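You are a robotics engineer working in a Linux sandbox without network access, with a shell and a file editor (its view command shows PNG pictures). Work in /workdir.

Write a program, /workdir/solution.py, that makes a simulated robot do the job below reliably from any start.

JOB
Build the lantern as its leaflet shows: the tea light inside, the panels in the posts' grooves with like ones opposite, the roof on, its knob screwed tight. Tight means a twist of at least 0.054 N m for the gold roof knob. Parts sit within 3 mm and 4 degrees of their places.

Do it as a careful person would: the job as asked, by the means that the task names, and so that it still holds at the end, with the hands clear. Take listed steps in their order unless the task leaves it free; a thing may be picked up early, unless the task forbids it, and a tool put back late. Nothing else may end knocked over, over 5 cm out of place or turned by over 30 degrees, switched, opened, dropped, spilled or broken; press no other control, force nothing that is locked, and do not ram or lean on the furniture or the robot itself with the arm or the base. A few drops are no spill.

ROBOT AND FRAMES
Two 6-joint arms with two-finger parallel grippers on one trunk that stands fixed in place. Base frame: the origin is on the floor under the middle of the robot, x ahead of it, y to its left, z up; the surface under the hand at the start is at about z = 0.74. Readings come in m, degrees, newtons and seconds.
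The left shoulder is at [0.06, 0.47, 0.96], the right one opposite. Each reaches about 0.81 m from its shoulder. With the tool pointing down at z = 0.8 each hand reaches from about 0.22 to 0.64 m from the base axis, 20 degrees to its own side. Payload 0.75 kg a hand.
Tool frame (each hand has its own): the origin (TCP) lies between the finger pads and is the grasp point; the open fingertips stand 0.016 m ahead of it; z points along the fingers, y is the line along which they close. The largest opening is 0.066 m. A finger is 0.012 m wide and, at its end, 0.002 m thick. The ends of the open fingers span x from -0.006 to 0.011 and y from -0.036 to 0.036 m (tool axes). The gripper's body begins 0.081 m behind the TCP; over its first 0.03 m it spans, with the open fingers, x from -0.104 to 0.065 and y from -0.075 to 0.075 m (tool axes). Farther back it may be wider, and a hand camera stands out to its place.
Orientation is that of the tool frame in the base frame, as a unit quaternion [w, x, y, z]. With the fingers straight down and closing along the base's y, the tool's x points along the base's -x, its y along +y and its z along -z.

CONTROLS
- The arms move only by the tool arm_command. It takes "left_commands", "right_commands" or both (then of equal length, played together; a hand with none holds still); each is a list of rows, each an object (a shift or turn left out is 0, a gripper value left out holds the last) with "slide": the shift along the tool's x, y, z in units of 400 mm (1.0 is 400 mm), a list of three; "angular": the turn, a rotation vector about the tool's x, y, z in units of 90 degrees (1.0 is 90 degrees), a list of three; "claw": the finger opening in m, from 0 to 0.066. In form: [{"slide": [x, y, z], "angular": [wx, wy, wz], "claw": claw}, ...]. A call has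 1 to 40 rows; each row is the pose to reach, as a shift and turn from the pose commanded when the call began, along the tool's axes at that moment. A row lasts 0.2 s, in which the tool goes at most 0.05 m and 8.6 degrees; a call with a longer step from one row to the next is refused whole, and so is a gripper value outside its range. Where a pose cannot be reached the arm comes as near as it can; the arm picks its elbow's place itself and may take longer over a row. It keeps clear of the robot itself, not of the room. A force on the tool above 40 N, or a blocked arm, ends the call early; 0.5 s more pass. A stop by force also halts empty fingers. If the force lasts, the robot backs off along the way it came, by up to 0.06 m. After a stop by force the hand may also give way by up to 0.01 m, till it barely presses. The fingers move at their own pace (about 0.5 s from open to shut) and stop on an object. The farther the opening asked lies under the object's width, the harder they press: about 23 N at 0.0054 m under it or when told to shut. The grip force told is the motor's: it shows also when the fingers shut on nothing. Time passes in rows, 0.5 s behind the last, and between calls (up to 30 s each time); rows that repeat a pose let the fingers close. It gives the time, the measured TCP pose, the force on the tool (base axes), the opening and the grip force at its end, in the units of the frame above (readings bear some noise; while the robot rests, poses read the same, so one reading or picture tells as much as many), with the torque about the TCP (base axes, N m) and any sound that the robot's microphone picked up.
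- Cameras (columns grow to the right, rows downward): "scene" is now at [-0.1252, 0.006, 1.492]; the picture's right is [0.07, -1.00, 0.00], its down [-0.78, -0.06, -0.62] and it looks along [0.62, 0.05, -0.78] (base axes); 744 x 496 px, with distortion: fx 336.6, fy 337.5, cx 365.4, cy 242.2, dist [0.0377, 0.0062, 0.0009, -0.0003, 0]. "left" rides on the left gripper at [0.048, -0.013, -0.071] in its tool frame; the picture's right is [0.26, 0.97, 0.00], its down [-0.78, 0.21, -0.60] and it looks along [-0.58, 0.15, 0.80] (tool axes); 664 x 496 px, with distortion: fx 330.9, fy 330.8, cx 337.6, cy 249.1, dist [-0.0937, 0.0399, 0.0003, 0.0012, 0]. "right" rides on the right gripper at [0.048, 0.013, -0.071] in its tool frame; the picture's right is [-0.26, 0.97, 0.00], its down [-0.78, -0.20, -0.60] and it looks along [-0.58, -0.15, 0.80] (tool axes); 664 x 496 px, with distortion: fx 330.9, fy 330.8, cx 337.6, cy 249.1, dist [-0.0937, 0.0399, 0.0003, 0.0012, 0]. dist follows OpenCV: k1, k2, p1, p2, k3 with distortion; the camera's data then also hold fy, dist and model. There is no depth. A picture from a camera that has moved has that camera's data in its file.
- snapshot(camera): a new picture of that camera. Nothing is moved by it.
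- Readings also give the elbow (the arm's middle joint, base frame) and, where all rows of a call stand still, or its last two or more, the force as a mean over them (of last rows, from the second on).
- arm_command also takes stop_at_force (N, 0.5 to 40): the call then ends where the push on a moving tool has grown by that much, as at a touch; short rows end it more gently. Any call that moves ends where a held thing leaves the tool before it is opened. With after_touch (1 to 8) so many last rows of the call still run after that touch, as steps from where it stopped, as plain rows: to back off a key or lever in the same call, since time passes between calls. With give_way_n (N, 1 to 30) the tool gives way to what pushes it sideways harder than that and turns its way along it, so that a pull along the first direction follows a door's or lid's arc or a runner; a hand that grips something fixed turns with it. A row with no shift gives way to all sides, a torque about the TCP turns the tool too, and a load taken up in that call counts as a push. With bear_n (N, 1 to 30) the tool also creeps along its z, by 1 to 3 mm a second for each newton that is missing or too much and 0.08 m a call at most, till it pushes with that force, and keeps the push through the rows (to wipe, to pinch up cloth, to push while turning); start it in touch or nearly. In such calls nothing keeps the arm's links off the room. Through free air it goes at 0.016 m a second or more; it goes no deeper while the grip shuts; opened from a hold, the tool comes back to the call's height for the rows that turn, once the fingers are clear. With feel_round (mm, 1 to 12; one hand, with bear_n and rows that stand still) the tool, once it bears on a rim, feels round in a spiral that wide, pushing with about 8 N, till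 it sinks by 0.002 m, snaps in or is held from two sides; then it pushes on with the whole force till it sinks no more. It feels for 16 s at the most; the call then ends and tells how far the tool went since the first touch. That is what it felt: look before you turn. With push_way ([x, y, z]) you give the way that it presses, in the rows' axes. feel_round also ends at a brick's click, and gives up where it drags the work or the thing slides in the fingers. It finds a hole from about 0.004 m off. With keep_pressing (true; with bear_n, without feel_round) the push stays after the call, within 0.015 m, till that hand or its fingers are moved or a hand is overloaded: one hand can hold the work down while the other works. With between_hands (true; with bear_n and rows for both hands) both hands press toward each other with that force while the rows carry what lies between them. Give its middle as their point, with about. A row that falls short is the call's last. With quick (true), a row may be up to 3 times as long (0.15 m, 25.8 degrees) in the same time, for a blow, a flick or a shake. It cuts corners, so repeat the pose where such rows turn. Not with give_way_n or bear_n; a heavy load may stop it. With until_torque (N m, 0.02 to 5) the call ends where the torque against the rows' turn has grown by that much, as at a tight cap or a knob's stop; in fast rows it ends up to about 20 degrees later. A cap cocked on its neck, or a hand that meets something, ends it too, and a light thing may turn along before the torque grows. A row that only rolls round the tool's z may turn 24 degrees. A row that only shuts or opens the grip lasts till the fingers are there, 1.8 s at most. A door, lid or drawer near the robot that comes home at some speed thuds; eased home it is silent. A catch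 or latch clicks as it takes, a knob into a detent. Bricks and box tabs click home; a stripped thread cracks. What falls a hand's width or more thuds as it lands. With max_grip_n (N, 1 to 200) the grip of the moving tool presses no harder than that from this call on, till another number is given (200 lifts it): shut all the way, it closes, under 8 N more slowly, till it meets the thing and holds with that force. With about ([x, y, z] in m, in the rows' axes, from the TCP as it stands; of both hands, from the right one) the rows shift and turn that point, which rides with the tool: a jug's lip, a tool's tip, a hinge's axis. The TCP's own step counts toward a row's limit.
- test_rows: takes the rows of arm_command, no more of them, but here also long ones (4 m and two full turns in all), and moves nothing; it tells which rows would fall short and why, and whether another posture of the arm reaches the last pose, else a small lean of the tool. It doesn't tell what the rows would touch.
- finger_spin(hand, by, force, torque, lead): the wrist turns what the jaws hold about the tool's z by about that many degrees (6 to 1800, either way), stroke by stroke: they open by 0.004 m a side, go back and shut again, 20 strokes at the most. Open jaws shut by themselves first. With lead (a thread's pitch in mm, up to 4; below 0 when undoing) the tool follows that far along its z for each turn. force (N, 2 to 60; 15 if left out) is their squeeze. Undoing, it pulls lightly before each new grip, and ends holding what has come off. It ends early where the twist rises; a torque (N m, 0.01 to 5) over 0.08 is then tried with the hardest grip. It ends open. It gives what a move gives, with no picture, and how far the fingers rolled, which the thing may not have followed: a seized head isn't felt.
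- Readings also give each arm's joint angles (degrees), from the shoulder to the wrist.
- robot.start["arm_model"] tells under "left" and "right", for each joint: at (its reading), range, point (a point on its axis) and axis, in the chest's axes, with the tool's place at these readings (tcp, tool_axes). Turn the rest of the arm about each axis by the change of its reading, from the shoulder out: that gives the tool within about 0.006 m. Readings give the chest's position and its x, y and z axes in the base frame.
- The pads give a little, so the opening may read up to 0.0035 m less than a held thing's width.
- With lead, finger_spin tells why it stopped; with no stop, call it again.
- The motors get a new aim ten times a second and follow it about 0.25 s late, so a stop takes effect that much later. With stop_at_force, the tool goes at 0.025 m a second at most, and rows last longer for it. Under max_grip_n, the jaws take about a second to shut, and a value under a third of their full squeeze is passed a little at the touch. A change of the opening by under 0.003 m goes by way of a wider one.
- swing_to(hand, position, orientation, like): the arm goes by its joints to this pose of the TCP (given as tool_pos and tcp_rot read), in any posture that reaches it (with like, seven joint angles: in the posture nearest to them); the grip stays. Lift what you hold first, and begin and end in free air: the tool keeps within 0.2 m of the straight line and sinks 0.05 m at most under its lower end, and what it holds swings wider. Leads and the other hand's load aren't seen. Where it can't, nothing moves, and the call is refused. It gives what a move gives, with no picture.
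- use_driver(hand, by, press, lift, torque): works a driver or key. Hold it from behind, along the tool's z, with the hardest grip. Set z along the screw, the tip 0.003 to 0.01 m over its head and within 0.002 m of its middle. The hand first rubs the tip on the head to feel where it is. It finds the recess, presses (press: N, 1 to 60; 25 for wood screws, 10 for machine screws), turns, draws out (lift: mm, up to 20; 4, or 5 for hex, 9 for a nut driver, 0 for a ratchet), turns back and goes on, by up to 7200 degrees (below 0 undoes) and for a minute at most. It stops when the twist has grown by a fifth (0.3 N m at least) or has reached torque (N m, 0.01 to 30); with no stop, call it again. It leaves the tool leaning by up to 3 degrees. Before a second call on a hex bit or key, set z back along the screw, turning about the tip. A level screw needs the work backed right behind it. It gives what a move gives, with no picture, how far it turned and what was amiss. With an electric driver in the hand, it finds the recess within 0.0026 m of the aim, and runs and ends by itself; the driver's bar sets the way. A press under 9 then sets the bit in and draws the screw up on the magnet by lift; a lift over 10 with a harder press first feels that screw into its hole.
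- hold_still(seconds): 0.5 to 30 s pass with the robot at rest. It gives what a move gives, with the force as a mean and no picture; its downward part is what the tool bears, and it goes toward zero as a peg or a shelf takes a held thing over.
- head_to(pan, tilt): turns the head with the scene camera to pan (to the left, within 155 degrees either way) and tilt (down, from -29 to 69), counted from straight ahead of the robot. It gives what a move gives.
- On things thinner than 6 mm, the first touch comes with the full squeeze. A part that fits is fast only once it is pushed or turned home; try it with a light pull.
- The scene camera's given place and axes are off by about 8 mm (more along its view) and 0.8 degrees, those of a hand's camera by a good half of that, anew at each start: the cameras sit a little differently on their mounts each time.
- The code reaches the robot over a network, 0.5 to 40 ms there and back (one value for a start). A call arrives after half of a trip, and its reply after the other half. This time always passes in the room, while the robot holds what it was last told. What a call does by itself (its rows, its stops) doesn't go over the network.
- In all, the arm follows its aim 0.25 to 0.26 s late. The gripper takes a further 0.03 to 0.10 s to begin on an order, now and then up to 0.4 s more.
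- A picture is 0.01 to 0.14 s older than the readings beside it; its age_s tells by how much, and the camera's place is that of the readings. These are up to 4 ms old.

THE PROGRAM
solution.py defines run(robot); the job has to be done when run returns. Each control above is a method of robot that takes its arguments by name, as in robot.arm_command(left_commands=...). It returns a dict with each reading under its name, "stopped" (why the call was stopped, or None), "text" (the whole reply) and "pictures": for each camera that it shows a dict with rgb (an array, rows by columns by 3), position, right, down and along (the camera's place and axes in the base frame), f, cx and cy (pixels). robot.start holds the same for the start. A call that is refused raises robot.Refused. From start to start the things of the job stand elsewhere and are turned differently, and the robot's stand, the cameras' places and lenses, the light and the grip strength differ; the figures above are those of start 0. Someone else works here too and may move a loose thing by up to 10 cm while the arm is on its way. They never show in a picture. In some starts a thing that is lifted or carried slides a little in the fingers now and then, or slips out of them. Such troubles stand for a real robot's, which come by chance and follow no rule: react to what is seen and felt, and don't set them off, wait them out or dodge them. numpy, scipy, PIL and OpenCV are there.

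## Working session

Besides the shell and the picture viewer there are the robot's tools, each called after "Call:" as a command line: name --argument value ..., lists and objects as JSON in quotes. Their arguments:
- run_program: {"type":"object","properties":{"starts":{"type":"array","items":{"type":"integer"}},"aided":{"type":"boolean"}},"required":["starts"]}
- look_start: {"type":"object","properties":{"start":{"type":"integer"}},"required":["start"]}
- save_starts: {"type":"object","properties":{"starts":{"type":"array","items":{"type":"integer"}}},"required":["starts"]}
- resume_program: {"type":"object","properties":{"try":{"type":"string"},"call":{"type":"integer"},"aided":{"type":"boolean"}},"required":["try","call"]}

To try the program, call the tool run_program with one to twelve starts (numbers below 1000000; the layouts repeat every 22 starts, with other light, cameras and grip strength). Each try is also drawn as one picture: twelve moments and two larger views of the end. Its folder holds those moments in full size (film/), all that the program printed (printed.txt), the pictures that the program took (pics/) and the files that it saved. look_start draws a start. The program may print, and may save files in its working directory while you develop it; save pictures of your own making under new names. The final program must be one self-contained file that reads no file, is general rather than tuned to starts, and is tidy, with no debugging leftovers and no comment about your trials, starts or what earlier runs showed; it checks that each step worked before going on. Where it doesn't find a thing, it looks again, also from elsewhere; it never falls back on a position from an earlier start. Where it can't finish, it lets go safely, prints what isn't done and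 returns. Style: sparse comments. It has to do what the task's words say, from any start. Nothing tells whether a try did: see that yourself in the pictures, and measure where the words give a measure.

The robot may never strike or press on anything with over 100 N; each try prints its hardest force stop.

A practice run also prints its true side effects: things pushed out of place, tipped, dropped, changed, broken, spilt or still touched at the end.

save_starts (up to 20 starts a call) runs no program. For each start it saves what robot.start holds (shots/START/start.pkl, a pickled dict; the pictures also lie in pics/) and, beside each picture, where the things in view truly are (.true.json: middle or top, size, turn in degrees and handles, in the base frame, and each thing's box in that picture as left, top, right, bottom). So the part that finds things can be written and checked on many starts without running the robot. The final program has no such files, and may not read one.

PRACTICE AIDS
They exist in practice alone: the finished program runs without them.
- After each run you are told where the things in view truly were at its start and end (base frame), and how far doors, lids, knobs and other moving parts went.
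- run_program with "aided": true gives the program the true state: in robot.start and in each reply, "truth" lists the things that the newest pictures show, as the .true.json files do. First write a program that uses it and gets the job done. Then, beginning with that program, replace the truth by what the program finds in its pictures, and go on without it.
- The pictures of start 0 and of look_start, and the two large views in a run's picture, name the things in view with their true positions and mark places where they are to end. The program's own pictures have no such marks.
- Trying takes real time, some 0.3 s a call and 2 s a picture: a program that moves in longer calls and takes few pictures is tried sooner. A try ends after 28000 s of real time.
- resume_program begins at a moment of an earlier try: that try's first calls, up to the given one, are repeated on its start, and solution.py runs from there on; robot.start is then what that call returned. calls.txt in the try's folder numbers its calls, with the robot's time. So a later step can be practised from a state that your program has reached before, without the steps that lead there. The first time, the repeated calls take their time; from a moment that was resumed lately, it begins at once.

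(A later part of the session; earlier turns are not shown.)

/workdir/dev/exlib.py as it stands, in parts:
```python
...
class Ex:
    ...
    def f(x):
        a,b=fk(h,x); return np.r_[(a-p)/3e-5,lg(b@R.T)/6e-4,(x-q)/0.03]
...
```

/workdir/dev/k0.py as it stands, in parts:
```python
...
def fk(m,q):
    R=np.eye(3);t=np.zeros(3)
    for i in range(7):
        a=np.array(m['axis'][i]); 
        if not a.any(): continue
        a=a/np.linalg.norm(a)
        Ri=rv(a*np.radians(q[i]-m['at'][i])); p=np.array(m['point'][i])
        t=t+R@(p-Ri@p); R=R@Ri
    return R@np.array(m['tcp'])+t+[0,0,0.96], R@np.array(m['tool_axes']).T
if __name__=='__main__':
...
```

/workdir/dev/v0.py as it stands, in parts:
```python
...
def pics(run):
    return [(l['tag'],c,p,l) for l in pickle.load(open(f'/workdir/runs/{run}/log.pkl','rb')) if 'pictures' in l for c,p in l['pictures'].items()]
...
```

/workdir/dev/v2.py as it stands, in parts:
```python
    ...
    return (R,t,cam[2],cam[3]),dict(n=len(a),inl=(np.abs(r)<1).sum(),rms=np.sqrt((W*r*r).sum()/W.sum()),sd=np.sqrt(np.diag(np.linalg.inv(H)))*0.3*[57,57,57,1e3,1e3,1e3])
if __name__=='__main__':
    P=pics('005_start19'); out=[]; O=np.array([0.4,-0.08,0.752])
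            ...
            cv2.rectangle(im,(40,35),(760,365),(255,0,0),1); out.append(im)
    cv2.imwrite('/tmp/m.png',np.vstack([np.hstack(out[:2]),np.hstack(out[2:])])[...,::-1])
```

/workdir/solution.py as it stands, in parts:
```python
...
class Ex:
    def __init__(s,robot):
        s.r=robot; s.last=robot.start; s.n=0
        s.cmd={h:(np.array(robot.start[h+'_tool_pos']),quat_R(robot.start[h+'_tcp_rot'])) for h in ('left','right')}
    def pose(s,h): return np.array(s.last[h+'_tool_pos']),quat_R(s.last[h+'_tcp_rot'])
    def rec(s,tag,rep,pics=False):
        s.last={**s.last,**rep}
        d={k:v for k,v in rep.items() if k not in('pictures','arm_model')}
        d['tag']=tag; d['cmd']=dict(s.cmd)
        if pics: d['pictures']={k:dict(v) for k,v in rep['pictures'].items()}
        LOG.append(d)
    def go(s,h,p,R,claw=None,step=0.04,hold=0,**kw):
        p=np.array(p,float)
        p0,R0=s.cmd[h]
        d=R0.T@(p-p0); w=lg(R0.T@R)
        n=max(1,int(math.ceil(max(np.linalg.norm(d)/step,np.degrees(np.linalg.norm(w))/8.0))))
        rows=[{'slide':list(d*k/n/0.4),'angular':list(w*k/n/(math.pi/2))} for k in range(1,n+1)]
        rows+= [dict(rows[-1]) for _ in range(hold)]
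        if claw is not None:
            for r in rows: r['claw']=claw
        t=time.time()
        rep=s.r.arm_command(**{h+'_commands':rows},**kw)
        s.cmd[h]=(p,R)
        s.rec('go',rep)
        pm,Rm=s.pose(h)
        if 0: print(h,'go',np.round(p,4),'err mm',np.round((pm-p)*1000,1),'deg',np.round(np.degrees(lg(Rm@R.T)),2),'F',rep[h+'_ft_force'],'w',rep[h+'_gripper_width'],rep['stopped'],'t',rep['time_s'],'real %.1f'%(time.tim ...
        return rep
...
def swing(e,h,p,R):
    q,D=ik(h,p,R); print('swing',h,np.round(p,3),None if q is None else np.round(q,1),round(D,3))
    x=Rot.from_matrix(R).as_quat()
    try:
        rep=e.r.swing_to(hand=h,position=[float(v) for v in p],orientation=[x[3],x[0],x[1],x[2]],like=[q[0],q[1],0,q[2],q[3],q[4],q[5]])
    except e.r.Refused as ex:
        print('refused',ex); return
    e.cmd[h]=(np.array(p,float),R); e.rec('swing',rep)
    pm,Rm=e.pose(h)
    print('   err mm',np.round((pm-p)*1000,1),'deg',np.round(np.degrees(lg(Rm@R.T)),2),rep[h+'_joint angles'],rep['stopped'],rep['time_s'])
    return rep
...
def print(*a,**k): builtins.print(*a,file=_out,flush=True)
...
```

```bash
cd /workdir/dev; cat > p1_core.py <<'EOF'
"""Builds the lantern kit. Poses are 4x4 matrices in the frame of the project board's top face."""
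import itertools
import math

import cv2
import numpy as np
from scipy.spatial.transform import Rotation

TABLE_HEIGHT = 0.74
BOARD = np.array([0.33, 0.72, 0.012])
GRID = 0.0254
BASE_SIDE, BASE_TOP = 0.116, 0.018
NEST = np.array([0.04, 0.0, 0.0])
UP = np.array([0.0, 0.0, 1.0])


class Trouble(Exception):
    """A step did not work out."""


# ---------------------------------------------------------------- geometry

def pose(p=(0, 0, 0), R=None):
    T = np.eye(4)
    T[:3, 3] = p
    if R is not None:
        T[:3, :3] = R
    return T


def spin(v):
    return Rotation.from_rotvec(v).as_matrix()


def turn_of(R):
    return Rotation.from_matrix(R).as_rotvec()


def about(axis, degrees):
    """Rotation matrices about a coordinate axis, for one angle or an array of them."""
    a = np.radians(degrees)
    R = np.zeros(np.shape(a) + (3, 3))
    i, j = (axis + 1) % 3, (axis + 2) % 3
    R[..., axis, axis] = 1
    R[..., i, i] = R[..., j, j] = np.cos(a)
    R[..., j, i] = np.sin(a)
    R[..., i, j] = -np.sin(a)
    return R


def inv(T):
    return np.linalg.inv(T)


def twist(v):
    return pose(v[3:], spin(v[:3]))


def gap(A, B):
    """The turn and shift, in the common frame's axes, that take pose A to pose B."""
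    return np.concatenate([turn_of(B[..., :3, :3] @ np.swapaxes(A[..., :3, :3], -1, -2)),
                           B[..., :3, 3] - A[..., :3, 3]], -1)


def nudged(T, v):
    return pose(T[:3, 3] + v[3:], spin(v[:3]) @ T[:3, :3])


def shifted(T, d):
    return pose(T[:3, 3] + d, T[:3, :3])


def moved(T, points):
    return np.asarray(points) @ T[:3, :3].T + T[:3, 3]


def unit(v):
    return v / np.maximum(np.linalg.norm(v, axis=-1, keepdims=True), 1e-12)


def upright(p, yaw=0.0):
    return pose(p, about(2, yaw))


def yaw_of(T):
    return math.degrees(math.atan2(T[1, 0] - T[0, 1], T[0, 0] + T[1, 1]))


def tilt_of(T):
    return math.degrees(math.acos(np.clip(T[2, 2], -1, 1)))


def wrap(a, period=360.0):
    return (a + period / 2) % period - period / 2


def hand_axes(yaw, lean=0.0, roll=0.0):
    """Fingers down, camera on the side opposite to yaw; lean swings them toward yaw, roll sideways."""
    return about(2, yaw) @ about(0, roll) @ about(1, 180.0 - lean)


# ---------------------------------------------------------------- cameras

class Picture:
    def __init__(self, data, T=None):
        self.rgb = np.ascontiguousarray(data["rgb"][..., :3])
        self.K = np.array([[data["f"], 0, data["cx"]], [0, data.get("fy", data["f"]), data["cy"]], [0, 0, 1.0]])
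        self.dist = np.array(data.get("dist", np.zeros(5)), float)
        u, _, vt = np.linalg.svd(np.array([data["right"], data["down"], data["along"]], float).T)
        self.told = pose(data["position"], u @ vt)
        self.T = self.told if T is None else T
        self.log = np.log(cv2.GaussianBlur(self.rgb.astype(np.float32), (0, 0), 0.7) + 6)

    def project(self, points):
        X = (np.asarray(points) - self.T[:3, 3]) @ self.T[:3, :3]
        x, y = np.moveaxis(X[..., :2] / np.maximum(X[..., 2:], 1e-4), -1, 0)
        k1, k2, p1, p2 = self.dist[:4]
        r2 = np.minimum(x * x + y * y, 4.0)
        k = 1 + k1 * r2 + k2 * r2 * r2
        return np.stack([self.K[0, 0] * (x * k + 2 * p1 * x * y + p2 * (r2 + 2 * x * x)) + self.K[0, 2],
                         self.K[1, 1] * (y * k + 2 * p2 * x * y + p1 * (r2 + 2 * y * y)) + self.K[1, 2]], -1)

    def rays(self, uv):
        """Directions in the camera's own axes."""
        uv = np.asarray(uv, float).reshape(-1, 1, 2)
        n = cv2.undistortPointsIter(uv, self.K, self.dist, None, None, (3, 12, 1e-7)).reshape(-1, 2)
        return np.c_[n, np.ones(len(n))]

    def on_level(self, uv, z):
        d = self.rays(uv) @ self.T[:3, :3].T
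        return self.T[:3, 3] + d * ((z - self.T[2, 3]) / np.minimum(d[:, 2:], -1e-3))

    def inside(self, uv, margin=0):
        h, w = self.rgb.shape[:2]
        return (uv[..., 0] >= margin) & (uv[..., 0] <= w - 1 - margin) & \
               (uv[..., 1] >= margin) & (uv[..., 1] <= h - 1 - margin)

    def blue(self):
        r, g, b = np.moveaxis(self.log, -1, 0)
        return (b - r > 0.26) & (b - g > 0.10) & (b > 3.6)

    def green(self):
        r, g, b = np.moveaxis(self.log, -1, 0)
        return (g - r > 0.2) & (g - b > 0.06) & (g > 3.3)


def pixels(mask, step=1):
    v, u = np.nonzero(mask[::step, ::step])
    return np.c_[u, v] * float(step)


def grid_marks(pic):
    """Points on the board's printed lines, with the lines' normals in the picture."""
    m = cv2.morphologyEx(pic.blue().astype(np.uint8), cv2.MORPH_CLOSE, np.ones((5, 5), np.uint8))
    m = cv2.erode(m, np.ones((7, 7), np.uint8), borderValue=0) > 0
    g = cv2.GaussianBlur(np.log(pic.rgb[..., :2].astype(np.float32).sum(2) + 10), (0, 0), 1.2)
    gy, gx = np.gradient(g)
    gxy, gxx = np.gradient(gx)
    gyy = np.gradient(gy, axis=0)
    jxx, jyy, jxy = (cv2.GaussianBlur(v * m, (0, 0), 3.0) for v in (gx * gx, gy * gy, gx * gy))
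    angle = 0.5 * np.arctan2(2 * jxy[m], (jxx - jyy)[m])
    straight = np.hypot(2 * jxy[m], (jxx - jyy)[m]) > 0.55 * (jxx + jyy)[m]
    n = np.c_[np.cos(angle), np.sin(angle)]
    bend = gxx[m] * n[:, 0] ** 2 + 2 * gxy[m] * n[:, 0] * n[:, 1] + gyy[m] * n[:, 1] ** 2
    off = n * (-(gx[m] * n[:, 0] + gy[m] * n[:, 1]) / np.minimum(bend, -1e-6))[:, None]
    ok = straight & (bend < -0.007) & (np.abs(off).max(1, initial=0) < 0.55)
    return (pixels(m) + off)[ok], n[ok]


def locate_by_grid(pic, sure):
    """The camera's pose from the board's grid, in the cell nearest to pic.T, and its information matrix."""
    uv, n = grid_marks(pic)
    if len(uv) < 150:
        return None
    ray, beside = pic.rays(uv), pic.rays(uv + n)
    plane = unit(np.cross(ray, pic.rays(uv + n[:, ::-1] * [-1, 1])))
    R, t = pic.T[:3, :3], pic.T[:3, 3]
    keep = unit(ray @ R.T)[:, 2] < -0.25
    ray, beside, plane = ray[keep], beside[keep], plane[keep]
    for scale in (0.12, 0.08, 0.05, 0.03, 0.02, 0.02, None)[6 if sure else 0:]:
        M = plane @ R.T
        along = np.abs(M[:, :2]).argmin(1)
        r = M[np.arange(len(M)), along]
        if scale:
            J = np.cross(M, np.eye(3)[along])
            Jw = J.T / (1 + (r / scale) ** 2) ** 2
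            R = spin(-np.linalg.solve(Jw @ J + 0.05 * np.eye(3), Jw @ r)) @ R
    keep = np.abs(r) < 0.1
    ray, beside, k = ray[keep], beside[keep], 1 - along[keep]
    if len(k) < 120:
        return None
    i = np.arange(len(k))

    def level(rays):
        d = rays @ R.T
        return d[:, :2] / -d[:, 2:]

    far = np.linalg.norm(level(ray) - 0.6 * np.median(level(ray), 0), axis=1)
    rank = far.argsort().argsort() / len(far)
    heights = t[2] + np.arange(-1, 1.01, 0.025) * (0.008 if sure else 0.04)
    waves = np.exp(2j * np.pi / GRID * np.outer(heights, level(ray)[i, k]) - (far / np.quantile(far, 0.45)) ** 2)
    waves = np.c_[waves[:, k == 0].sum(1), waves[:, k == 1].sum(1)]
    best = np.abs(waves).sum(1).argmax()
    t = np.r_[-np.angle(waves[best]) / 2 / np.pi * GRID, heights[best]]
    for share, scale in ((.25, 4), (.25, 2), (.4, 2), (.6, 2), (.8, 1.5), (1, 1.5), (1, 1), (1, .6), (1, .5), (1, .5)):
        d, u = ray @ R.T, level(ray)[i, k]
        per_metre = 1 / (t[2] * np.abs(level(beside)[i, k] - u))
        r = wrap(t[k] + t[2] * u, GRID) * per_metre
        slope = np.c_[np.eye(2)[k], u]
        J = np.c_[np.cross(d, slope) * (t[2] / -d[:, 2:]), slope] * per_metre[:, None]
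        Jw = J.T * (rank <= share) / (1 + (r / scale) ** 2) ** 2
        step = -np.linalg.solve(Jw @ J + np.diag([1e3] * 3 + [1e4] * 3), Jw @ r)
        R, t = spin(step[:3]) @ R, t + step[3:]
    good = np.abs(r) < 1
    if good.mean() < 0.8 or min((good & (k == 0)).sum(), (good & (k == 1)).sum()) < 30:
        return None
    t[:2] = pic.T[:2, 3] + wrap(t[:2] - pic.T[:2, 3], GRID)
    return pose(t, R), Jw @ J


def settle_cell(pic):
    """Shifts pic.T by whole grid cells until the board's outline and the green base lie where they belong."""
    blue, green = pic.on_level(pixels(pic.blue(), 3), 0)[:, :2], pixels(pic.green(), 3)
    if len(green) < 100:
        return False
    green = pic.on_level(green, BASE_TOP)[:, :2]
    cells = np.array(list(itertools.product(range(-2, 3), repeat=2))) * GRID

    def on_base(xy):
        return (np.abs(xy - NEST[:2]).max(1) < BASE_SIDE / 2).sum()

    scores = np.array([on_base(green + c) - on_base(blue + c)
                       - (np.abs(blue + c) > BOARD[:2] / 2 + 0.003).any(1).sum() for c in cells])
    pic.T = shifted(pic.T, np.r_[cells[scores.argmax()], 0])
    return scores.max() > 100


# ---------------------------------------------------------------- arms

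UPPER_ARM, FOREARM, HAND = np.array([0.05955, 0, 0.3]), 0.3, 0.19974
LIMITS = np.array([[-170, 170], [-100, 68], [22, 172], [-170, 170], [-100, 121], [-171, 171]], float)
SAG = np.array([0, 0.186, 0.073, 0.45, 0.1, 0])
BAND = np.array([0.19, 0.7, 0.45, 0.25, 0.28, 0.33])
BAND_PER_LOAD = np.array([0, 0.065, 0, 0, 0, 0])
# base turn and shift, joint offsets, camera mount turn and shift, flex of shoulder and elbow
CAL_SPREAD = np.r_[[0.015] * 3, [0.015] * 3, 1.5, 1.0, 1.0, 3.0, 2.0, 3.0, [0.007] * 3, [0.004] * 3, 0.05, 0.15]


class Arm:
    def __init__(self, name, start):
        self.name = name
        self.sign = -1.0 if name == "left" else 1.0
        model, chest = start["arm_model"][name], np.array(start["chest position"])
        self.shoulder = chest + model["point"][1]
        tool = pose(chest + model["tcp"], np.array(model["tool_axes"]).T)
        mount = inv(tool) @ Picture(start["pictures"][name]).told
        self.told_mount = pose(mount[:3, 3], Rotation.from_matrix(mount[:3, :3]).as_matrix())
        self.told_stand = np.eye(4)
        self.cal = np.zeros(len(CAL_SPREAD))
        self.sights = []
        self.read(start)
        self.aim = self.q - self.sag(self.q)
        self.way = np.zeros(6)

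    def chain(self, q):
        """Elbow, wrist, tool pose and joint axes as the motors tell them, in the robot's frame."""
        s = self.sign
        R0 = about(2, s * q[..., 0])
        R1 = R0 @ about(1, q[..., 1])
        R2 = R1 @ about(1, q[..., 2])
        R3 = R2 @ about(2, s * q[..., 3])
        R = R3 @ about(1, q[..., 4]) @ about(2, s * q[..., 5])
        elbow = self.shoulder + R1 @ UPPER_ARM
        wrist = elbow + R2[..., 2] * FOREARM
        T = np.zeros(q.shape[:-1] + (4, 4))
        T[..., :3, :3], T[..., :3, 3], T[..., 3, 3] = R, wrist + R[..., 2] * HAND, 1
        return elbow, wrist, T, (s * R0[..., 2], R0[..., 1], R0[..., 1], s * R2[..., 2], R3[..., 1], s * R[..., 2])

    def loads(self, q):
        elbow, wrist, T, axes = self.chain(q)
        hand = 0.9 * 0.095 * T[..., :3, 2]
        fore = hand + (0.9 + 0.75 * 0.55) * (wrist - elbow)
        whole = fore + (0.9 + 0.75 + 0.8 * 0.68) * (elbow - self.shoulder)
        return np.stack([(a * np.cross(m, -9.81 * UP)).sum(-1)
                         for a, m in zip(axes, (whole, whole, fore, hand, hand, hand))], -1)

    def sag(self, q):
        return SAG * self.loads(q)

    def band(self, q):
        return BAND + BAND_PER_LOAD * np.abs(self.loads(q))

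    def read(self, reply):
        """Takes over the readings; the tool's pose sharpens the rounded joint angles."""
        told = np.array(reply[self.name + "_joint angles"], float)[[0, 1, 3, 4, 5, 6]]
        w, x, y, z = reply[self.name + "_tcp_rot"]
        T = pose(reply[self.name + "_tool_pos"], Rotation.from_quat([x, y, z, w]).as_matrix())
        near = self.chain(told + np.vstack([np.zeros(6), 0.01 * np.eye(6)]))[2]
        weight = 1 / np.array([6e-4] * 3 + [5e-5] * 3)
        J = (gap(near[0], near[1:]) / 0.01 * weight).T
        self.q = told + np.linalg.solve(J.T @ J + np.eye(6) / 0.03 ** 2, J.T @ (gap(near[0], T) * weight))
        self.width = reply[self.name + "_gripper_width"]
        self.force = np.array(reply[self.name + "_ft_force"], float)
        self.torque = np.array(reply[self.name + "_ft_torque"], float)

    def stand(self, cal=None):
        cal = self.cal if cal is None else cal
        return self.told_stand @ pose(self.shoulder) @ twist(cal[:6]) @ pose(-self.shoulder)

    def mount(self, cal=None):
        return self.told_mount @ twist((self.cal if cal is None else cal)[12:18])

    def slack(self, q, cal):
        return cal[6:12] + np.r_[0, cal[18:20], 0, 0, 0] * (self.loads(q) - [0, 7, 3.7, 0, 0, 0])

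    def tool(self, q=None, cal=None):
        """Where the tool truly is at these readings."""
        q, cal = self.q if q is None else q, self.cal if cal is None else cal
        return self.stand(cal) @ self.chain(q + self.slack(q, cal))[2]

    def camera(self, q=None):
        return self.tool(q) @ self.mount()

    def solve(self, T):
        """Readings that put the tool at these poses, and by how many degrees they keep within the limits."""
        T = inv(self.stand()) @ T
        w = T[..., :3, 3] - T[..., :3, 2] * HAND - self.shoulder
        upper, crook = np.linalg.norm(UPPER_ARM), math.atan2(UPPER_ARM[0], UPPER_ARM[2])
        cos = ((w * w).sum(-1) - upper ** 2 - FOREARM ** 2) / (2 * upper * FOREARM)
        bend = np.arccos(np.clip(cos, -1, 1))
        waist = np.degrees(np.arctan2(w[..., 1], w[..., 0]))
        lift = np.degrees(np.arctan2(np.hypot(w[..., 0], w[..., 1]), w[..., 2]) - crook
                          - np.arctan2(FOREARM * np.sin(bend), upper + FOREARM * np.cos(bend)))
        elbow = np.degrees(bend + crook)
        M = np.swapaxes(about(2, waist) @ about(1, lift + elbow), -1, -2) @ T[..., :3, :3]
        q = np.stack([self.sign * waist, lift, elbow, self.sign * np.degrees(np.arctan2(M[..., 1, 2], M[..., 0, 2])),
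                      np.degrees(np.arccos(np.clip(M[..., 2, 2], -1, 1))),
                      self.sign * np.degrees(np.arctan2(M[..., 2, 1], -M[..., 2, 0]))], -1)
        q = q - self.slack(q - self.cal[6:12], self.cal)
        q[..., 5] = wrap(q[..., 5])
        room = np.minimum(q - LIMITS[:, 0], LIMITS[:, 1] - q).min(-1)
        return q, np.minimum(room, q[..., 4] - 12) - 1000 * np.maximum(cos - 1, 0)

    def learn(self, T, information):
        """Refits the arm's errors to all camera poses seen so far, trusting the newest most."""
        self.sights = self.sights[:8] + self.sights[8:][-40:] + [(self.q, T, np.linalg.inv(information) * 4)]
        q, seen, spread = (np.array(v) for v in zip(*self.sights))
        floor = np.tile([0.0015] * 3 + [0.0005] * 3, (len(q), 1))
        floor[-1] /= 12
        white = np.linalg.inv(np.linalg.cholesky(spread + floor[:, :, None] ** 2 * np.eye(6)))

        def misfit(cal):
            return (white @ gap(self.tool(q, cal) @ self.mount(cal), seen)[..., None]).ravel()

        for _ in range(3 if len(q) < 6 else 1):
            r = misfit(self.cal)
            J = np.array([misfit(self.cal + d) - r for d in np.diag(CAL_SPREAD * 1e-3)]).T * 1e3
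            self.cal = self.cal - CAL_SPREAD * np.linalg.solve(J.T @ J + np.eye(len(CAL_SPREAD)),
                                                               J.T @ r + self.cal / CAL_SPREAD)

    def aims_for(self, path):
        """Motor aims that make the soft, sticky joints follow this path of readings."""
        anchor, aims = self.q.copy(), []
        lead = self.aim - self.q + self.sag(self.q)
        for q, sag, band in zip(path, self.sag(path), self.band(path)):
            going = np.abs(q - anchor) > 0.04
            way = np.where(going, np.sign(q - anchor), self.way)
            keeps = (way == self.way) & (np.abs(lead - way * band) < 0.35 * band)
            lead = np.where(going & ~keeps, way * band, lead)
            anchor, self.way = np.where(going, q, anchor), way
            aims.append(q - sag + lead)
        return np.array(aims)

    def rows(self, aims, claw=None):
        T = inv(self.chain(self.aim)[2]) @ self.chain(np.asarray(aims))[2]
        rows = [{"slide": (t[:3, 3] / 0.4).tolist(), "angular": (turn_of(t[:3, :3]) / (math.pi / 2)).tolist()} for t in T]
        return rows if claw is None else [dict(row, claw=float(claw)) for row in rows]

    def spaced(self, aims):
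        """The same aims with more put in wherever a step is too long for one row."""
        out, last = [], self.aim
        for aim in aims:
            n = 1
            while True:
                part = last + np.outer(np.arange(n + 1) / n, aim - last)
                T = self.chain(part)[2]
                step = gap(T[:-1], T[1:])
                if np.linalg.norm(step[:, 3:], axis=1).max() < 0.048 and np.linalg.norm(step[:, :3], axis=1).max() < 0.145:
                    break
                n += 1
            out.extend(part[1:])
            last = aim
        return np.array(out)
EOF
cat > p2_rig.py <<'EOF'


class Rig:
    """The robot, moved and read in the board's frame."""

    def __init__(self, robot):
        self.robot = robot
        self.left, self.right = self.arms = [Arm(name, robot.start) for name in ("left", "right")]
        self.reply = robot.start

    def take(self, reply):
        self.reply = reply
        for arm in self.arms:
            arm.read(reply)
        return reply

    def send(self, arm, aims, claw=None, **options):
        """Plays these motor aims; False if the arm was stopped or fell short."""
        aims = arm.spaced(aims)
        for first in range(0, len(aims), 40):
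            part = aims[first:first + 40]
            reply = self.take(self.robot.arm_command(**{arm.name + "_commands": arm.rows(part, claw)}, **options))
            arm.aim = part[-1]
            if reply["stopped"] or "as far as the arm can" in reply["text"]:
                note("cut short", reply["stopped"], [l for l in reply["text"].split("\n") if "as far" in l])
                arm.aim, arm.way = arm.q - arm.sag(arm.q), np.zeros(6)
                return False
        return True

    def follow(self, arm, path, claw=None, **options):
        return self.send(arm, arm.aims_for(np.asarray(path)), claw, **options)

    def swing(self, arm, q):
        aim = q - arm.sag(q)
        T = arm.chain(aim)[2]
        x, y, z, w = Rotation.from_matrix(T[:3, :3]).as_quat().tolist()
        way = np.sign(q - arm.q)
        self.take(self.robot.swing_to(hand=arm.name, position=T[:3, 3].tolist(), orientation=[w, x, y, z],
                                      like=np.insert(aim, 2, 0).tolist()))
        arm.aim, arm.way = aim, way

    def line(self, arm, T, step=0.012):
        """Joint readings along the straight way from where the tool is to T."""
        start = arm.tool()
        d = gap(start, T)
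        n = max(1, math.ceil(max(np.linalg.norm(d[3:]), 0.15 * np.linalg.norm(d[:3])) / step))
        return arm.solve(np.array([nudged(start, d * k / n) for k in range(1, n + 1)]))

    def glide(self, arm, T, step=0.012, claw=None, **options):
        path, room = self.line(arm, T, step)
        if room.min() < -4:
            raise Trouble("a pose is out of reach")
        return self.follow(arm, path, claw, **options)

    def grip(self, arm, width, **options):
        self.send(arm, [arm.aim] * 3, width, **options)

    def look(self, arm):
        """A picture from the hand, placed by the board's grid where that shows."""
        pic = Picture(self.robot.snapshot(camera=arm.name)["pictures"][arm.name], arm.camera())
        guess = pic.T
        found = len(arm.sights) > 2 and locate_by_grid(pic, True) or locate_by_grid(pic, False)
        if found:
            pic.T = found[0]
            if arm.sights or settle_cell(pic):
                arm.learn(pic.T, found[1])
            else:
                found = None
        note("look", arm.name, "miss", gap(guess, pic.T) * ([57.3] * 3 + [1e3] * 3) if found else None)
        pic.placed, pic.T, pic.arm = bool(found), arm.camera(), arm
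        pic.tool, pic.width = arm.tool(), arm.width
        keep(pic)
        return pic
EOF
cat > dbg.py <<'EOF'


import os, pickle
np.set_printoptions(precision=2, suppress=True, linewidth=220)
_out = open('out.txt', 'w') if 'runs' in os.getcwd() else None
_n = [0]
def note(*a):
    print(*a, file=_out, flush=True)
def keep(pic, **more):
    if _out is None: return
    _n[0] += 1
    d = {k: v for k, v in vars(pic).items() if k in ('K', 'dist', 'T', 'told', 'placed', 'tool', 'width')}
    d['png'] = cv2.imencode('.png', pic.rgb)[1]
    if getattr(pic, 'arm', None): d.update(name=pic.arm.name, q=pic.arm.q, cal=pic.arm.cal, mount=pic.arm.mount())
    d.update(more); d.update(getattr(pic, 'extra', {}))
    pic.number = _n[0]
    note('  pic', _n[0])
    with open('pics.pkl', 'ab') as f: pickle.dump(d, f)
EOF
cat > e5.py <<'EOF'


def run(robot):
    rig = Rig(robot); L, Rr = rig.left, rig.right
    b = [t for t in robot.start['truth'] if t['name'] == 'blue project board'][0]['centre']
    for a in rig.arms: a.told_stand = pose([-b[0], -b[1], -0.752])
    def park(a): rig.swing(a, a.solve(pose([0.3 - b[0], -a.sign * 0.42 - b[1], 0.26], hand_axes(0)))[0])
    def sw(a, p, R):
        q, room = a.solve(pose(p, R)); note('swing', q, room); rig.swing(a, q)
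    def gl(a, p, R, fix=1, **k):
        T = pose(p, R); rig.glide(a, T, **k); note('glide', gap(T, a.tool()) * ([57.3] * 3 + [1e3] * 3), a.force)
        for _ in range(fix):
            rig.glide(a, T); note('   fix', gap(T, a.tool()) * ([57.3] * 3 + [1e3] * 3))
    for a, o in ((L, Rr), (Rr, L)):
        park(o); s = -a.sign
        for p, yaw, lean in (([-0.07, s * 0.06, 0.2], -s * 30, 0), ([-0.05, s * 0.15, 0.2], -s * 90, 0), ([-0.0, s * 0.15, 0.2], -s * 170, -10), ([-0.05, s * 0.15, 0.2], s * 30, -20), ([0.0, s * 0.12, 0.2], s * 100, -35)):
            sw(a, p, hand_axes(yaw, lean)); rig.look(a)
        note(a.cal * np.r_[[57.3] * 3, [1e3] * 3, [1] * 6, [57.3] * 3, [1e3] * 3, 1, 1])
    P = np.array([-0.09, -0.145, 0.1]); R = hand_axes(0, 0)
    sw(Rr, P + [0, 0, 0.08], R); rig.grip(Rr, 0.04)
    gl(Rr, P + [0, 0, 0.04], R); rig.look(Rr)
    gl(Rr, P, R, step=0.006); rig.look(Rr)
    rig.grip(Rr, 0.0); note('width', Rr.width, rig.reply['right_grip_force']); rig.look(Rr)
    gl(Rr, P + [0, 0, 0.03], R, step=0.006); note(rig.reply['text']); rig.look(Rr)
    gl(Rr, P + [0, 0, 0.12], R, fix=0)
    gl(Rr, [-0.08, 0.0, 0.2], R, fix=0); rig.look(Rr)
    # view it with the left camera
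    sw(L, [-0.08, 0.2, 0.2], hand_axes(-90, 30)); rig.look(L)
    gl(L, [-0.08, 0.13, 0.12], hand_axes(-90, 30), fix=0); rig.look(L)
    gl(L, [-0.08, 0.04, 0.085], hand_axes(-90, 35), fix=0); rig.look(L)
    gl(Rr, [-0.08, 0.0, 0.2], hand_axes(45), fix=0); rig.look(L)
    gl(Rr, [-0.08, 0.0, 0.2], hand_axes(90), fix=0); rig.look(L)
    gl(L, [-0.08, 0.2, 0.15], hand_axes(-90, 45), fix=0); rig.look(L)
    gl(Rr, [-0.08, 0.0, 0.2], hand_axes(0), fix=0); rig.look(L)
    gl(L, [-0.08, 0.25, 0.2], hand_axes(-90, 20), fix=0)
    gl(Rr, [0.04 - 0.0425, -0.0425, 0.15], hand_axes(0), fix=1); rig.look(Rr); rig.look(L)
EOF
cat p1_core.py p2_rig.py dbg.py e5.py > ../solution.py; cd /tmp; python3 -c "
import runpy,pickle,numpy as np
g=runpy.run_path('/workdir/solution.py'); d=pickle.load(open('/workdir/shots/0/start.pkl','rb'))
for n in ('left','right'):
    a=g['Arm'](n,d); print(a.q,a.solve(a.tool()),a.told_mount, a.loads(a.q))
"
```

```text
[53.98 27.28 69.19 -0.01 84.39 53.94] (array([53.98, 27.28, 69.19, -0.01, 84.39, 53.94]), np.float64(36.61354931180635)) [[ 0.26 -0.78 -0.58  0.05]
 [ 0.97  0.21  0.15 -0.01]
 [ 0.   -0.6   0.8  -0.07]
 [ 0.    0.    0.    1.  ]] [ 0.    7.92  3.83  0.   -0.01 -0.  ]
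[50.7  10.15 82.73 -0.   87.79 50.54] (array([50.7 , 10.15, 82.73, -0.  , 87.79, 50.54]), np.float64(33.21165121087884)) [[-0.26 -0.78 -0.58  0.05]
 [ 0.97 -0.2  -0.15  0.01]
 [ 0.   -0.6   0.8  -0.07]
 [ 0.    0.    0.    1.  ]] [ 0.    6.25  3.85  0.   -0.01  0.  ]
```

Call:
run_program --starts '[19]' --aided true

```text
start 19: the program ran to its end; ended at 69 s after 57 calls; force stops 0; side effects: lantern post0 is still touched; picture: runs/009_start19/film.png
truly, at the start (base frame, m): battery tea light middle [0.328, 0.004, 0.771], turned -46.0 degrees; grooved corner post middle [0.31, -0.225, 0.809], turned 0.0 degrees; grooved corner post middle [0.31, -0.275, 0.809], turned 0.0 degrees; grooved corner post middle [0.31, -0.325, 0.809], turned 90.0 degrees; grooved corner post middle [0.31, -0.375, 0.809], turned -90.0 degrees; white snowflake panel middle [0.499, 0.07, 0.8], turned -90.0 degrees; red star panel middle [0.459, -0.35, 0.8], turned -90.0 degrees; white snowflake panel middle [0.499, -0.23, 0.8], turned -90.0 degrees; red star panel middle [0.459, 0.19, 0.8], turned -90.0 degrees; lantern roof middle [0.375, 0.13, 0.781], turned 162.0 degrees; gold roof knob middle [0.407, -0.205, 0.767], turned 93.0 degrees; lantern base middle [0.44, -0.08, 0.761], turned -90.0 degrees; blue project board middle [0.4, -0.08, 0.754], turned -90.0 degrees; address label middle [0.526, 0.36, 0.815], turned -90.0 degrees; lantern leaflet middle [0.726, -0.081, 0.873], turned -90.0 degrees; label feeder middle [0.566, 0.36, 0.777], turned -90.0 degrees
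truly, at the end (base frame, m): battery tea light middle [0.328, 0.004, 0.771], turned -46.0 degrees; grooved corner post middle [0.396, -0.122, 0.86], turned 0.0 degrees; grooved corner post middle [0.31, -0.275, 0.809], turned 0.0 degrees; grooved corner post middle [0.31, -0.325, 0.809], turned 90.0 degrees; grooved corner post middle [0.31, -0.375, 0.809], turned -90.0 degrees; white snowflake panel middle [0.499, 0.07, 0.8], turned -90.0 degrees; red star panel middle [0.459, -0.35, 0.8], turned -90.0 degrees; white snowflake panel middle [0.499, -0.23, 0.8], turned -90.0 degrees; red star panel middle [0.459, 0.19, 0.8], turned -90.0 degrees; lantern roof middle [0.375, 0.13, 0.781], turned 162.0 degrees; gold roof knob middle [0.407, -0.205, 0.767], turned 93.0 degrees; lantern base middle [0.44, -0.08, 0.761], turned -90.0 degrees; blue project board middle [0.4, -0.08, 0.754], turned -90.0 degrees; address label middle [0.526, 0.36, 0.815], turned -90.0 degrees; red mailer right inner wall middle [0.36, 0.422, 0.741], turned to 0.0 degrees (shut 90.0, open 0.0); lantern leaflet middle [0.726, -0.081, 0.873], turned -90.0 degrees
truly, parts that move: red mailer right inner wall turns from 90 (shut) to 0 (open) degrees: 0 at the start, 0 to 0 on the way, 0 at the end; red mailer right wall top turns from 90 (shut) to 0 (open) degrees: 0 at the start, 0 to 0 on the way, 0 at the end; red mailer right front ear turns from 90 (shut) to 0 (open) degrees: -0 at the start, -0 to -0 on the way, -0 at the end; red mailer right outer wall turns from 90 (shut) to 0 (open) degrees: -0 at the start, -0 to -0 on the way, -0 at the end
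```

```bash
cd /workdir; grep -v '^  pic' $(ls -dt runs/*/ | head -1)out.txt | grep -v -E '^(left_|chest|head|right_(j|e|t))' | cut -c1-170
```

```text
swing [61.14 47.6  36.   -0.   96.4  31.14] 14.003331165599384
look left miss [-0.7   3.1  -2.22  6.04 11.27  3.28]
swing [ 55.83  29.46  68.32  -3.03  81.24 -32.31] 38.53789285350551
look left miss [-0.09  0.11 -0.19  1.63 -2.5  -0.14]
swing [  54.51   32.36   63.88  -12.32   78.45 -112.02] 35.63516826281258
look left miss [ 0.4  -0.06  0.26  0.87  0.61  0.55]
swing [47.79 31.7  66.74 16.57 85.16 77.87] 35.83963203718554
look left miss [-0.21 -0.06 -0.17 -0.39 -0.44  0.4 ]
swing [ 46.16  21.71  87.72  24.56  42.93 133.22] 30.93246504421755
look left miss [ 0.08  0.07 -0.02 -0.25 -0.88  0.07]
[-0.33  0.71  0.26  0.4   0.58 -3.2  -0.8  -0.19 -0.94  2.22  2.05 -3.01 -0.09 -0.14 -0.07  3.04 -0.51  0.87  0.04  0.03]
swing [50.66 15.5  90.26 -0.   74.25 20.66] 46.75205038411819
look right miss [-0.93 -1.6   5.1   4.03 -4.93 -3.71]
swing [ 39.37   6.21 102.76   1.85  71.36 -46.08] 49.63791607132997
look right miss [ 0.58  0.33  0.09 -1.23  2.74 -0.75]
swing [  38.36    9.44   98.91   -6.95   65.25 -123.83] 47.16873532766462
look right miss [ 0.01  0.18 -0.01  1.23 -0.21 -0.12]
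swing [30.05 12.05 97.2  18.99 80.99 60.49] 40.011355692011776
look right miss [ 0.27 -0.1  -0.07 -0.72  0.42  0.58]
swing [ 25.64   5.52 111.21  39.87  47.75 107.81] 35.75121552481873
look right miss [-0.28 -0.03  0.14  0.14  1.19  0.05]
[-0.21  0.31  0.1   0.9   1.13 -1.8   0.3  -0.55  0.07 -1.41  0.26 -4.34 -0.68 -0.1  -0.16 -1.29  0.05  3.14 -0.    0.03]
swing [ 43.96   3.12 111.19   1.34  65.53  48.74] 53.53155538843767
glide [-0.22  0.17  0.11 -1.25 -0.92  0.26] [0.5 0.1 2.9]
   fix [ 0.11  0.21 -0.3   0.45  0.15 -0.48]
look right miss [ 0.13  0.04  0.02 -0.57 -0.81 -0.05]
glide [-0.14  0.21  0.04 -0.64 -0.46 -1.07] [1.3 0.7 2.6]
   fix [-0.06 -0.2   0.07  0.37  0.08 -0.73]
look right miss [ 0.09 -0.01 -0.05 -0.1   0.08 -0.1 ]
width 0.0151 32.9
look right miss [-0.05 -0.09  0.02 -0.03 -0.24  0.18]
glide [-0.03  0.15  0.04 -1.15 -1.   -0.33] [-0.3 -0.2 -4.5]
   fix [-0.28  0.05 -0.37 -0.07 -1.38 -0.02]
time_s: 36.6
right_ft_force: [-4.4, -3.7, 0.4]
right_ft_torque: [0.12, -0.04, -0.02]
right_gripper_width: 0.015
right_grip_force: 33.0
right joints allow a turn about the tool's z of: [120.0, -220.0]
look right miss [ 0.05 -0.11  0.03 -0.42  0.21 -0.03]
glide [-0.02 -0.    0.16 -1.86 -0.61 -0.51] [ 1.7  0.8 -4.5]
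glide [ 0.16  0.15 -0.42 -1.69  0.99  1.49] [-3.9 -6.7 -1.9]
look right miss [-0.13 -0.05  0.01 -0.17  0.79 -0.31]
swing [ 45.42   5.52 109.92  25.96  45.14 -58.82] 33.13536946924703
look left miss [ 0.07  0.02  0.18 -0.24  0.85 -0.44]
glide [ 0.12 -0.45 -0.24 -1.56 -0.38  1.3 ] [-4.2  6.1  1.5]
look left miss [ 0.04 -0.01 -0.05 -0.19 -0.32  0.59]
glide [-0.12 -0.26  1.36 13.73  8.73  3.64] [-4.  30.7  6.3]
look left miss [ 0.15 -0.07  0.05 -0.17 -0.48  0.89]
glide [ -2.27  -1.08  -3.88  24.65 -23.42  -2.06] [  7.8 -27.1  -9.9]
look left miss [ 0.15 -0.03  0.03  0.04 -0.36  0.08]
glide [ -1.34  -1.81  -3.41  26.83 -19.06  -1.54] [ 11.1 -16.   -3.6]
look left miss [ 0.13 -0.01  0.09 -0.39 -0.18  0.21]
glide [-0.12 -0.34 -0.21 -0.56  0.46  1.68] [ 5.1 -5.8 -3. ]
look left miss [-0.04 -0.08 -0.02  0.94  0.01 -0.71]
glide [-0.18  0.43 -0.36 -1.3  -1.77 -1.66] [5.4 7.3 0.5]
look left miss [-0.08  0.05  0.04  0.06  0.43 -0.42]
glide [ 0.1   0.05  0.39 -1.15  0.88 -1.69] [ 0.6  0.6 -4.1]
glide [-0.17  0.09  0.12 -0.25 -1.65  0.38] [-4.9 -4.2 -0.8]
   fix [ 0.02  0.23 -0.28 -0.95  0.13 -0.23]
look right miss [-0.03 -0.08  0.    0.55 -0.45 -0.32]
look left miss [-0.29 -0.01 -0.06  0.01  0.8  -0.52]
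```

```bash
cd /workdir/dev; cat > ld.py <<'EOF'
import sys,glob,os
_src=''.join(open('/workdir/dev/'+f).read() for f in sorted(os.listdir('/workdir/dev')) if f[0]=='p' and f[1].isdigit() and f.endswith('.py'))+open('/workdir/dev/dbg.py').read()
open('/tmp/all_%d.py'%os.getpid(),'w').write(_src)
exec(compile(_src,'/tmp/all_%d.py'%os.getpid(),'exec'))
def rundir(run=None):
    if run is None: return sorted(glob.glob('/workdir/runs/*/'),key=os.path.getmtime)[-1]
    return sorted(glob.glob(f'/workdir/runs/{run}*/'))[-1]
def load(run=None,only=None):
    out={}; n=0
    with open(rundir(run)+'pics.pkl','rb') as f:
        while True:
            try: d=pickle.load(f)
            except EOFError: break
            n+=1
            if only and n not in only: continue
            K=d['K']; p=Picture(dict(rgb=cv2.imdecode(d.pop('png'),1),f=K[0,0],fy=K[1,1],cx=K[0,2],cy=K[1,2],dist=d['dist'],right=[1,0,0],down=[0,1,0],along=[0,0,1],position=[0,0,0]))
            vars(p).update(d); p.number=n; out[n]=p
    return out
def sheet(ims,cols=3,sc=1,out='/tmp/m.png',rot=False,labels=None):
    o=[]
    for i,im in enumerate(ims):
        lab=labels[i] if labels else str(getattr(im,'number',''))
        im=getattr(im,'rgb',im)
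        if rot: im=im[::-1,::-1]
        im=cv2.resize(im,None,fx=sc,fy=sc,interpolation=cv2.INTER_CUBIC if sc>1 else cv2.INTER_AREA)
        cv2.putText(im,lab,(4,14),0,0.5,(255,255,0),1); o.append(im)
    H=max(i.shape[0] for i in o);W=max(i.shape[1] for i in o)
    o=[np.pad(i,((0,H-i.shape[0]),(0,W-i.shape[1]),(0,0))) for i in o]
    while len(o)%cols: o.append(np.zeros_like(o[0]))
    cv2.imwrite(out,np.vstack([np.hstack(o[i:i+cols]) for i in range(0,len(o),cols)])[...,::-1])
def ortho(p,T,u0,u1,v0,v1,res,gamma=1):
    """view of the plane z=0 of frame T; u right, v up"""
    U,V=np.meshgrid(np.arange(u0,u1,res)+res/2,np.arange(v1,v0,-res)-res/2)
    uv=p.project(moved(T,np.stack([U,V,0*U],-1))).astype(np.float32)
    im=cv2.remap(p.rgb,uv[...,0],uv[...,1],cv2.INTER_CUBIC)
    return (255*(im/255.)**gamma).astype(np.uint8)
def ticks(im,u0,u1,v0,v1,res,st):
    im=im.copy()
    for u in np.arange(math.ceil(u0/st)*st,u1,st):
        x=int(round((u-u0)/res)); im[::4,x:x+1]=(0,255,255); cv2.putText(im,'%g'%round(u*1e3,1),(x+1,im.shape[0]-3),0,0.35,(255,255,0),1)
    for v in np.arange(math.ceil(v0/st)*st,v1,st):
        y=int(round((v1-v)/res)); im[y:y+1,::4]=(0,255,255); cv2.putText(im,'%g'%round(v*1e3,1),(1,y-1),0,0.35,(255,255,0),1)
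    return im
if __name__=='__main__':
    n=list(map(int,sys.argv[4:])); P=load(None if sys.argv[1]=='-' else sys.argv[1],n)
    sheet([P[i] for i in n],int(sys.argv[2]),float(sys.argv[3]),rot=True)
EOF
python3 ld.py 009 3 1 13 15 17 18 19 21 22 23 24
```

```text
(no output)
```

View /tmp/m.png

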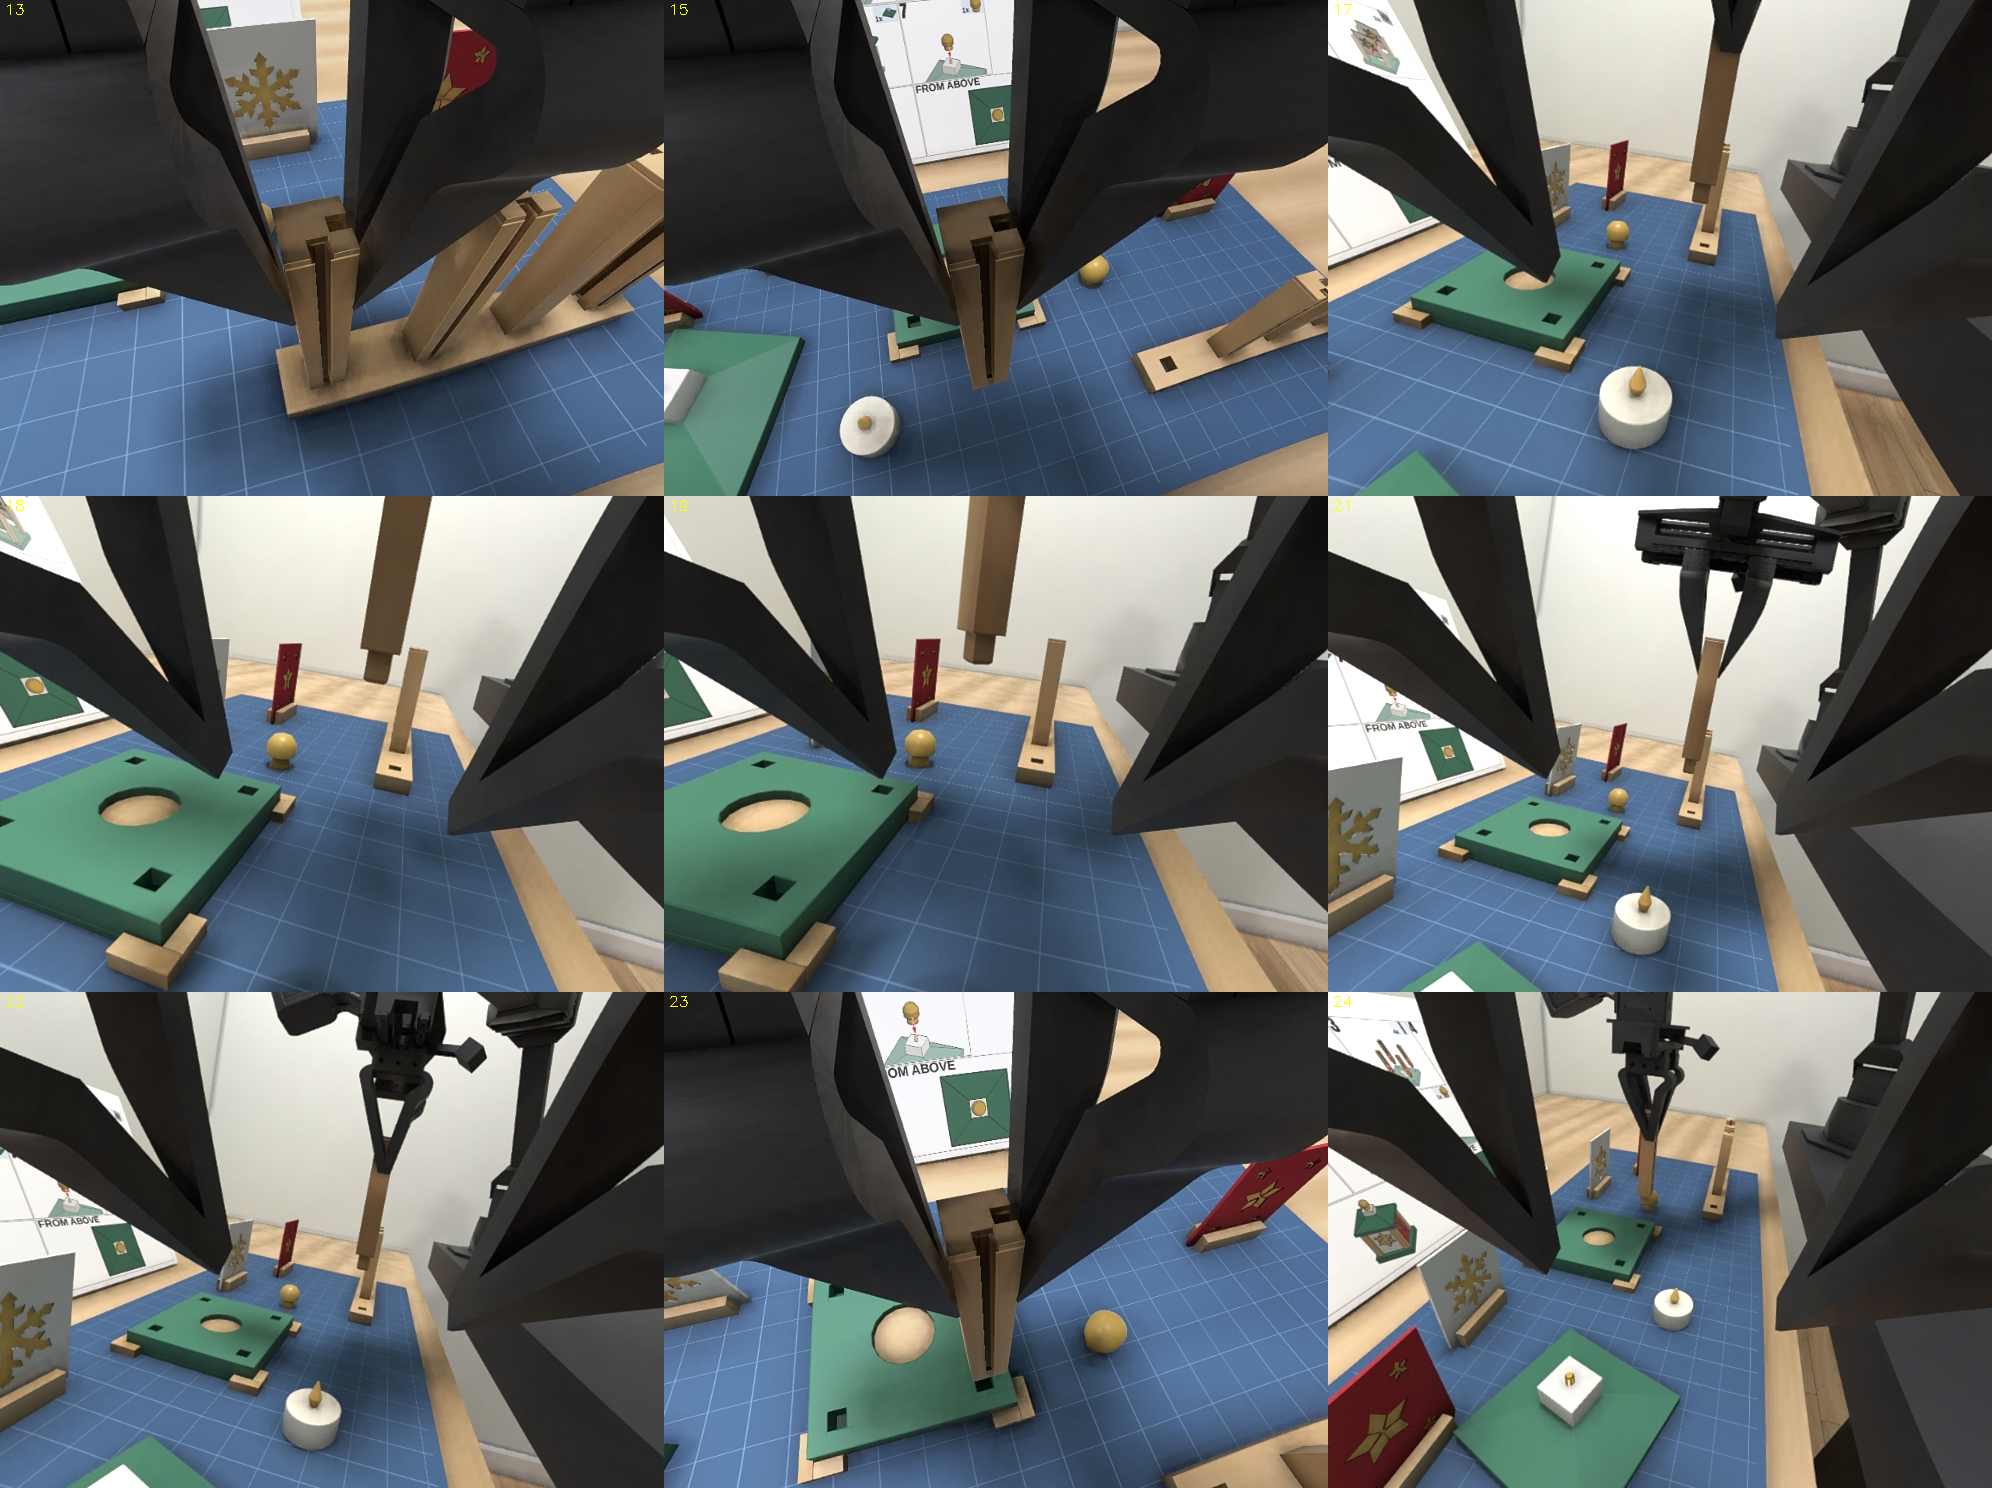

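```bash
cd /workdir/dev; cat > m1.py <<'EOF'
exec(open('ld.py').read().split("if __name__")[0])
import v2
Q=v2.pics('005_start19'); O=np.array([0.4,-0.08,0.752])
def get(i):
    p=Picture(Q[i][2]); p.T=shifted(p.told,-O); p.T=locate_by_grid(p,False)[0]; return p
if __name__=='__main__':
    p=get(3); a=(-0.066,0.066,-0.066,0.066,0.00016)
    ims=[ticks(ortho(p,pose(NEST+[0,0,0.018]),*a,0.7),*a,0.01)]
    p=get(7); a=(-0.011,0.011,-0.011,0.011,0.000054)
    b=ticks(ortho(p,pose([-0.09,-0.195,0.114]),*a,0.7),*a,0.002)
    p=get(4); c=ticks(ortho(p,pose(NEST+[-0.0435,-0.0435,0.018]),*a,0.7),*a,0.002)
    ims.append(np.vstack([b,c]))
    sheet([np.hstack([ims[0][:816],ims[1][:816]])],1)
EOF
python3 m1.py
```

```text
(no output)
```

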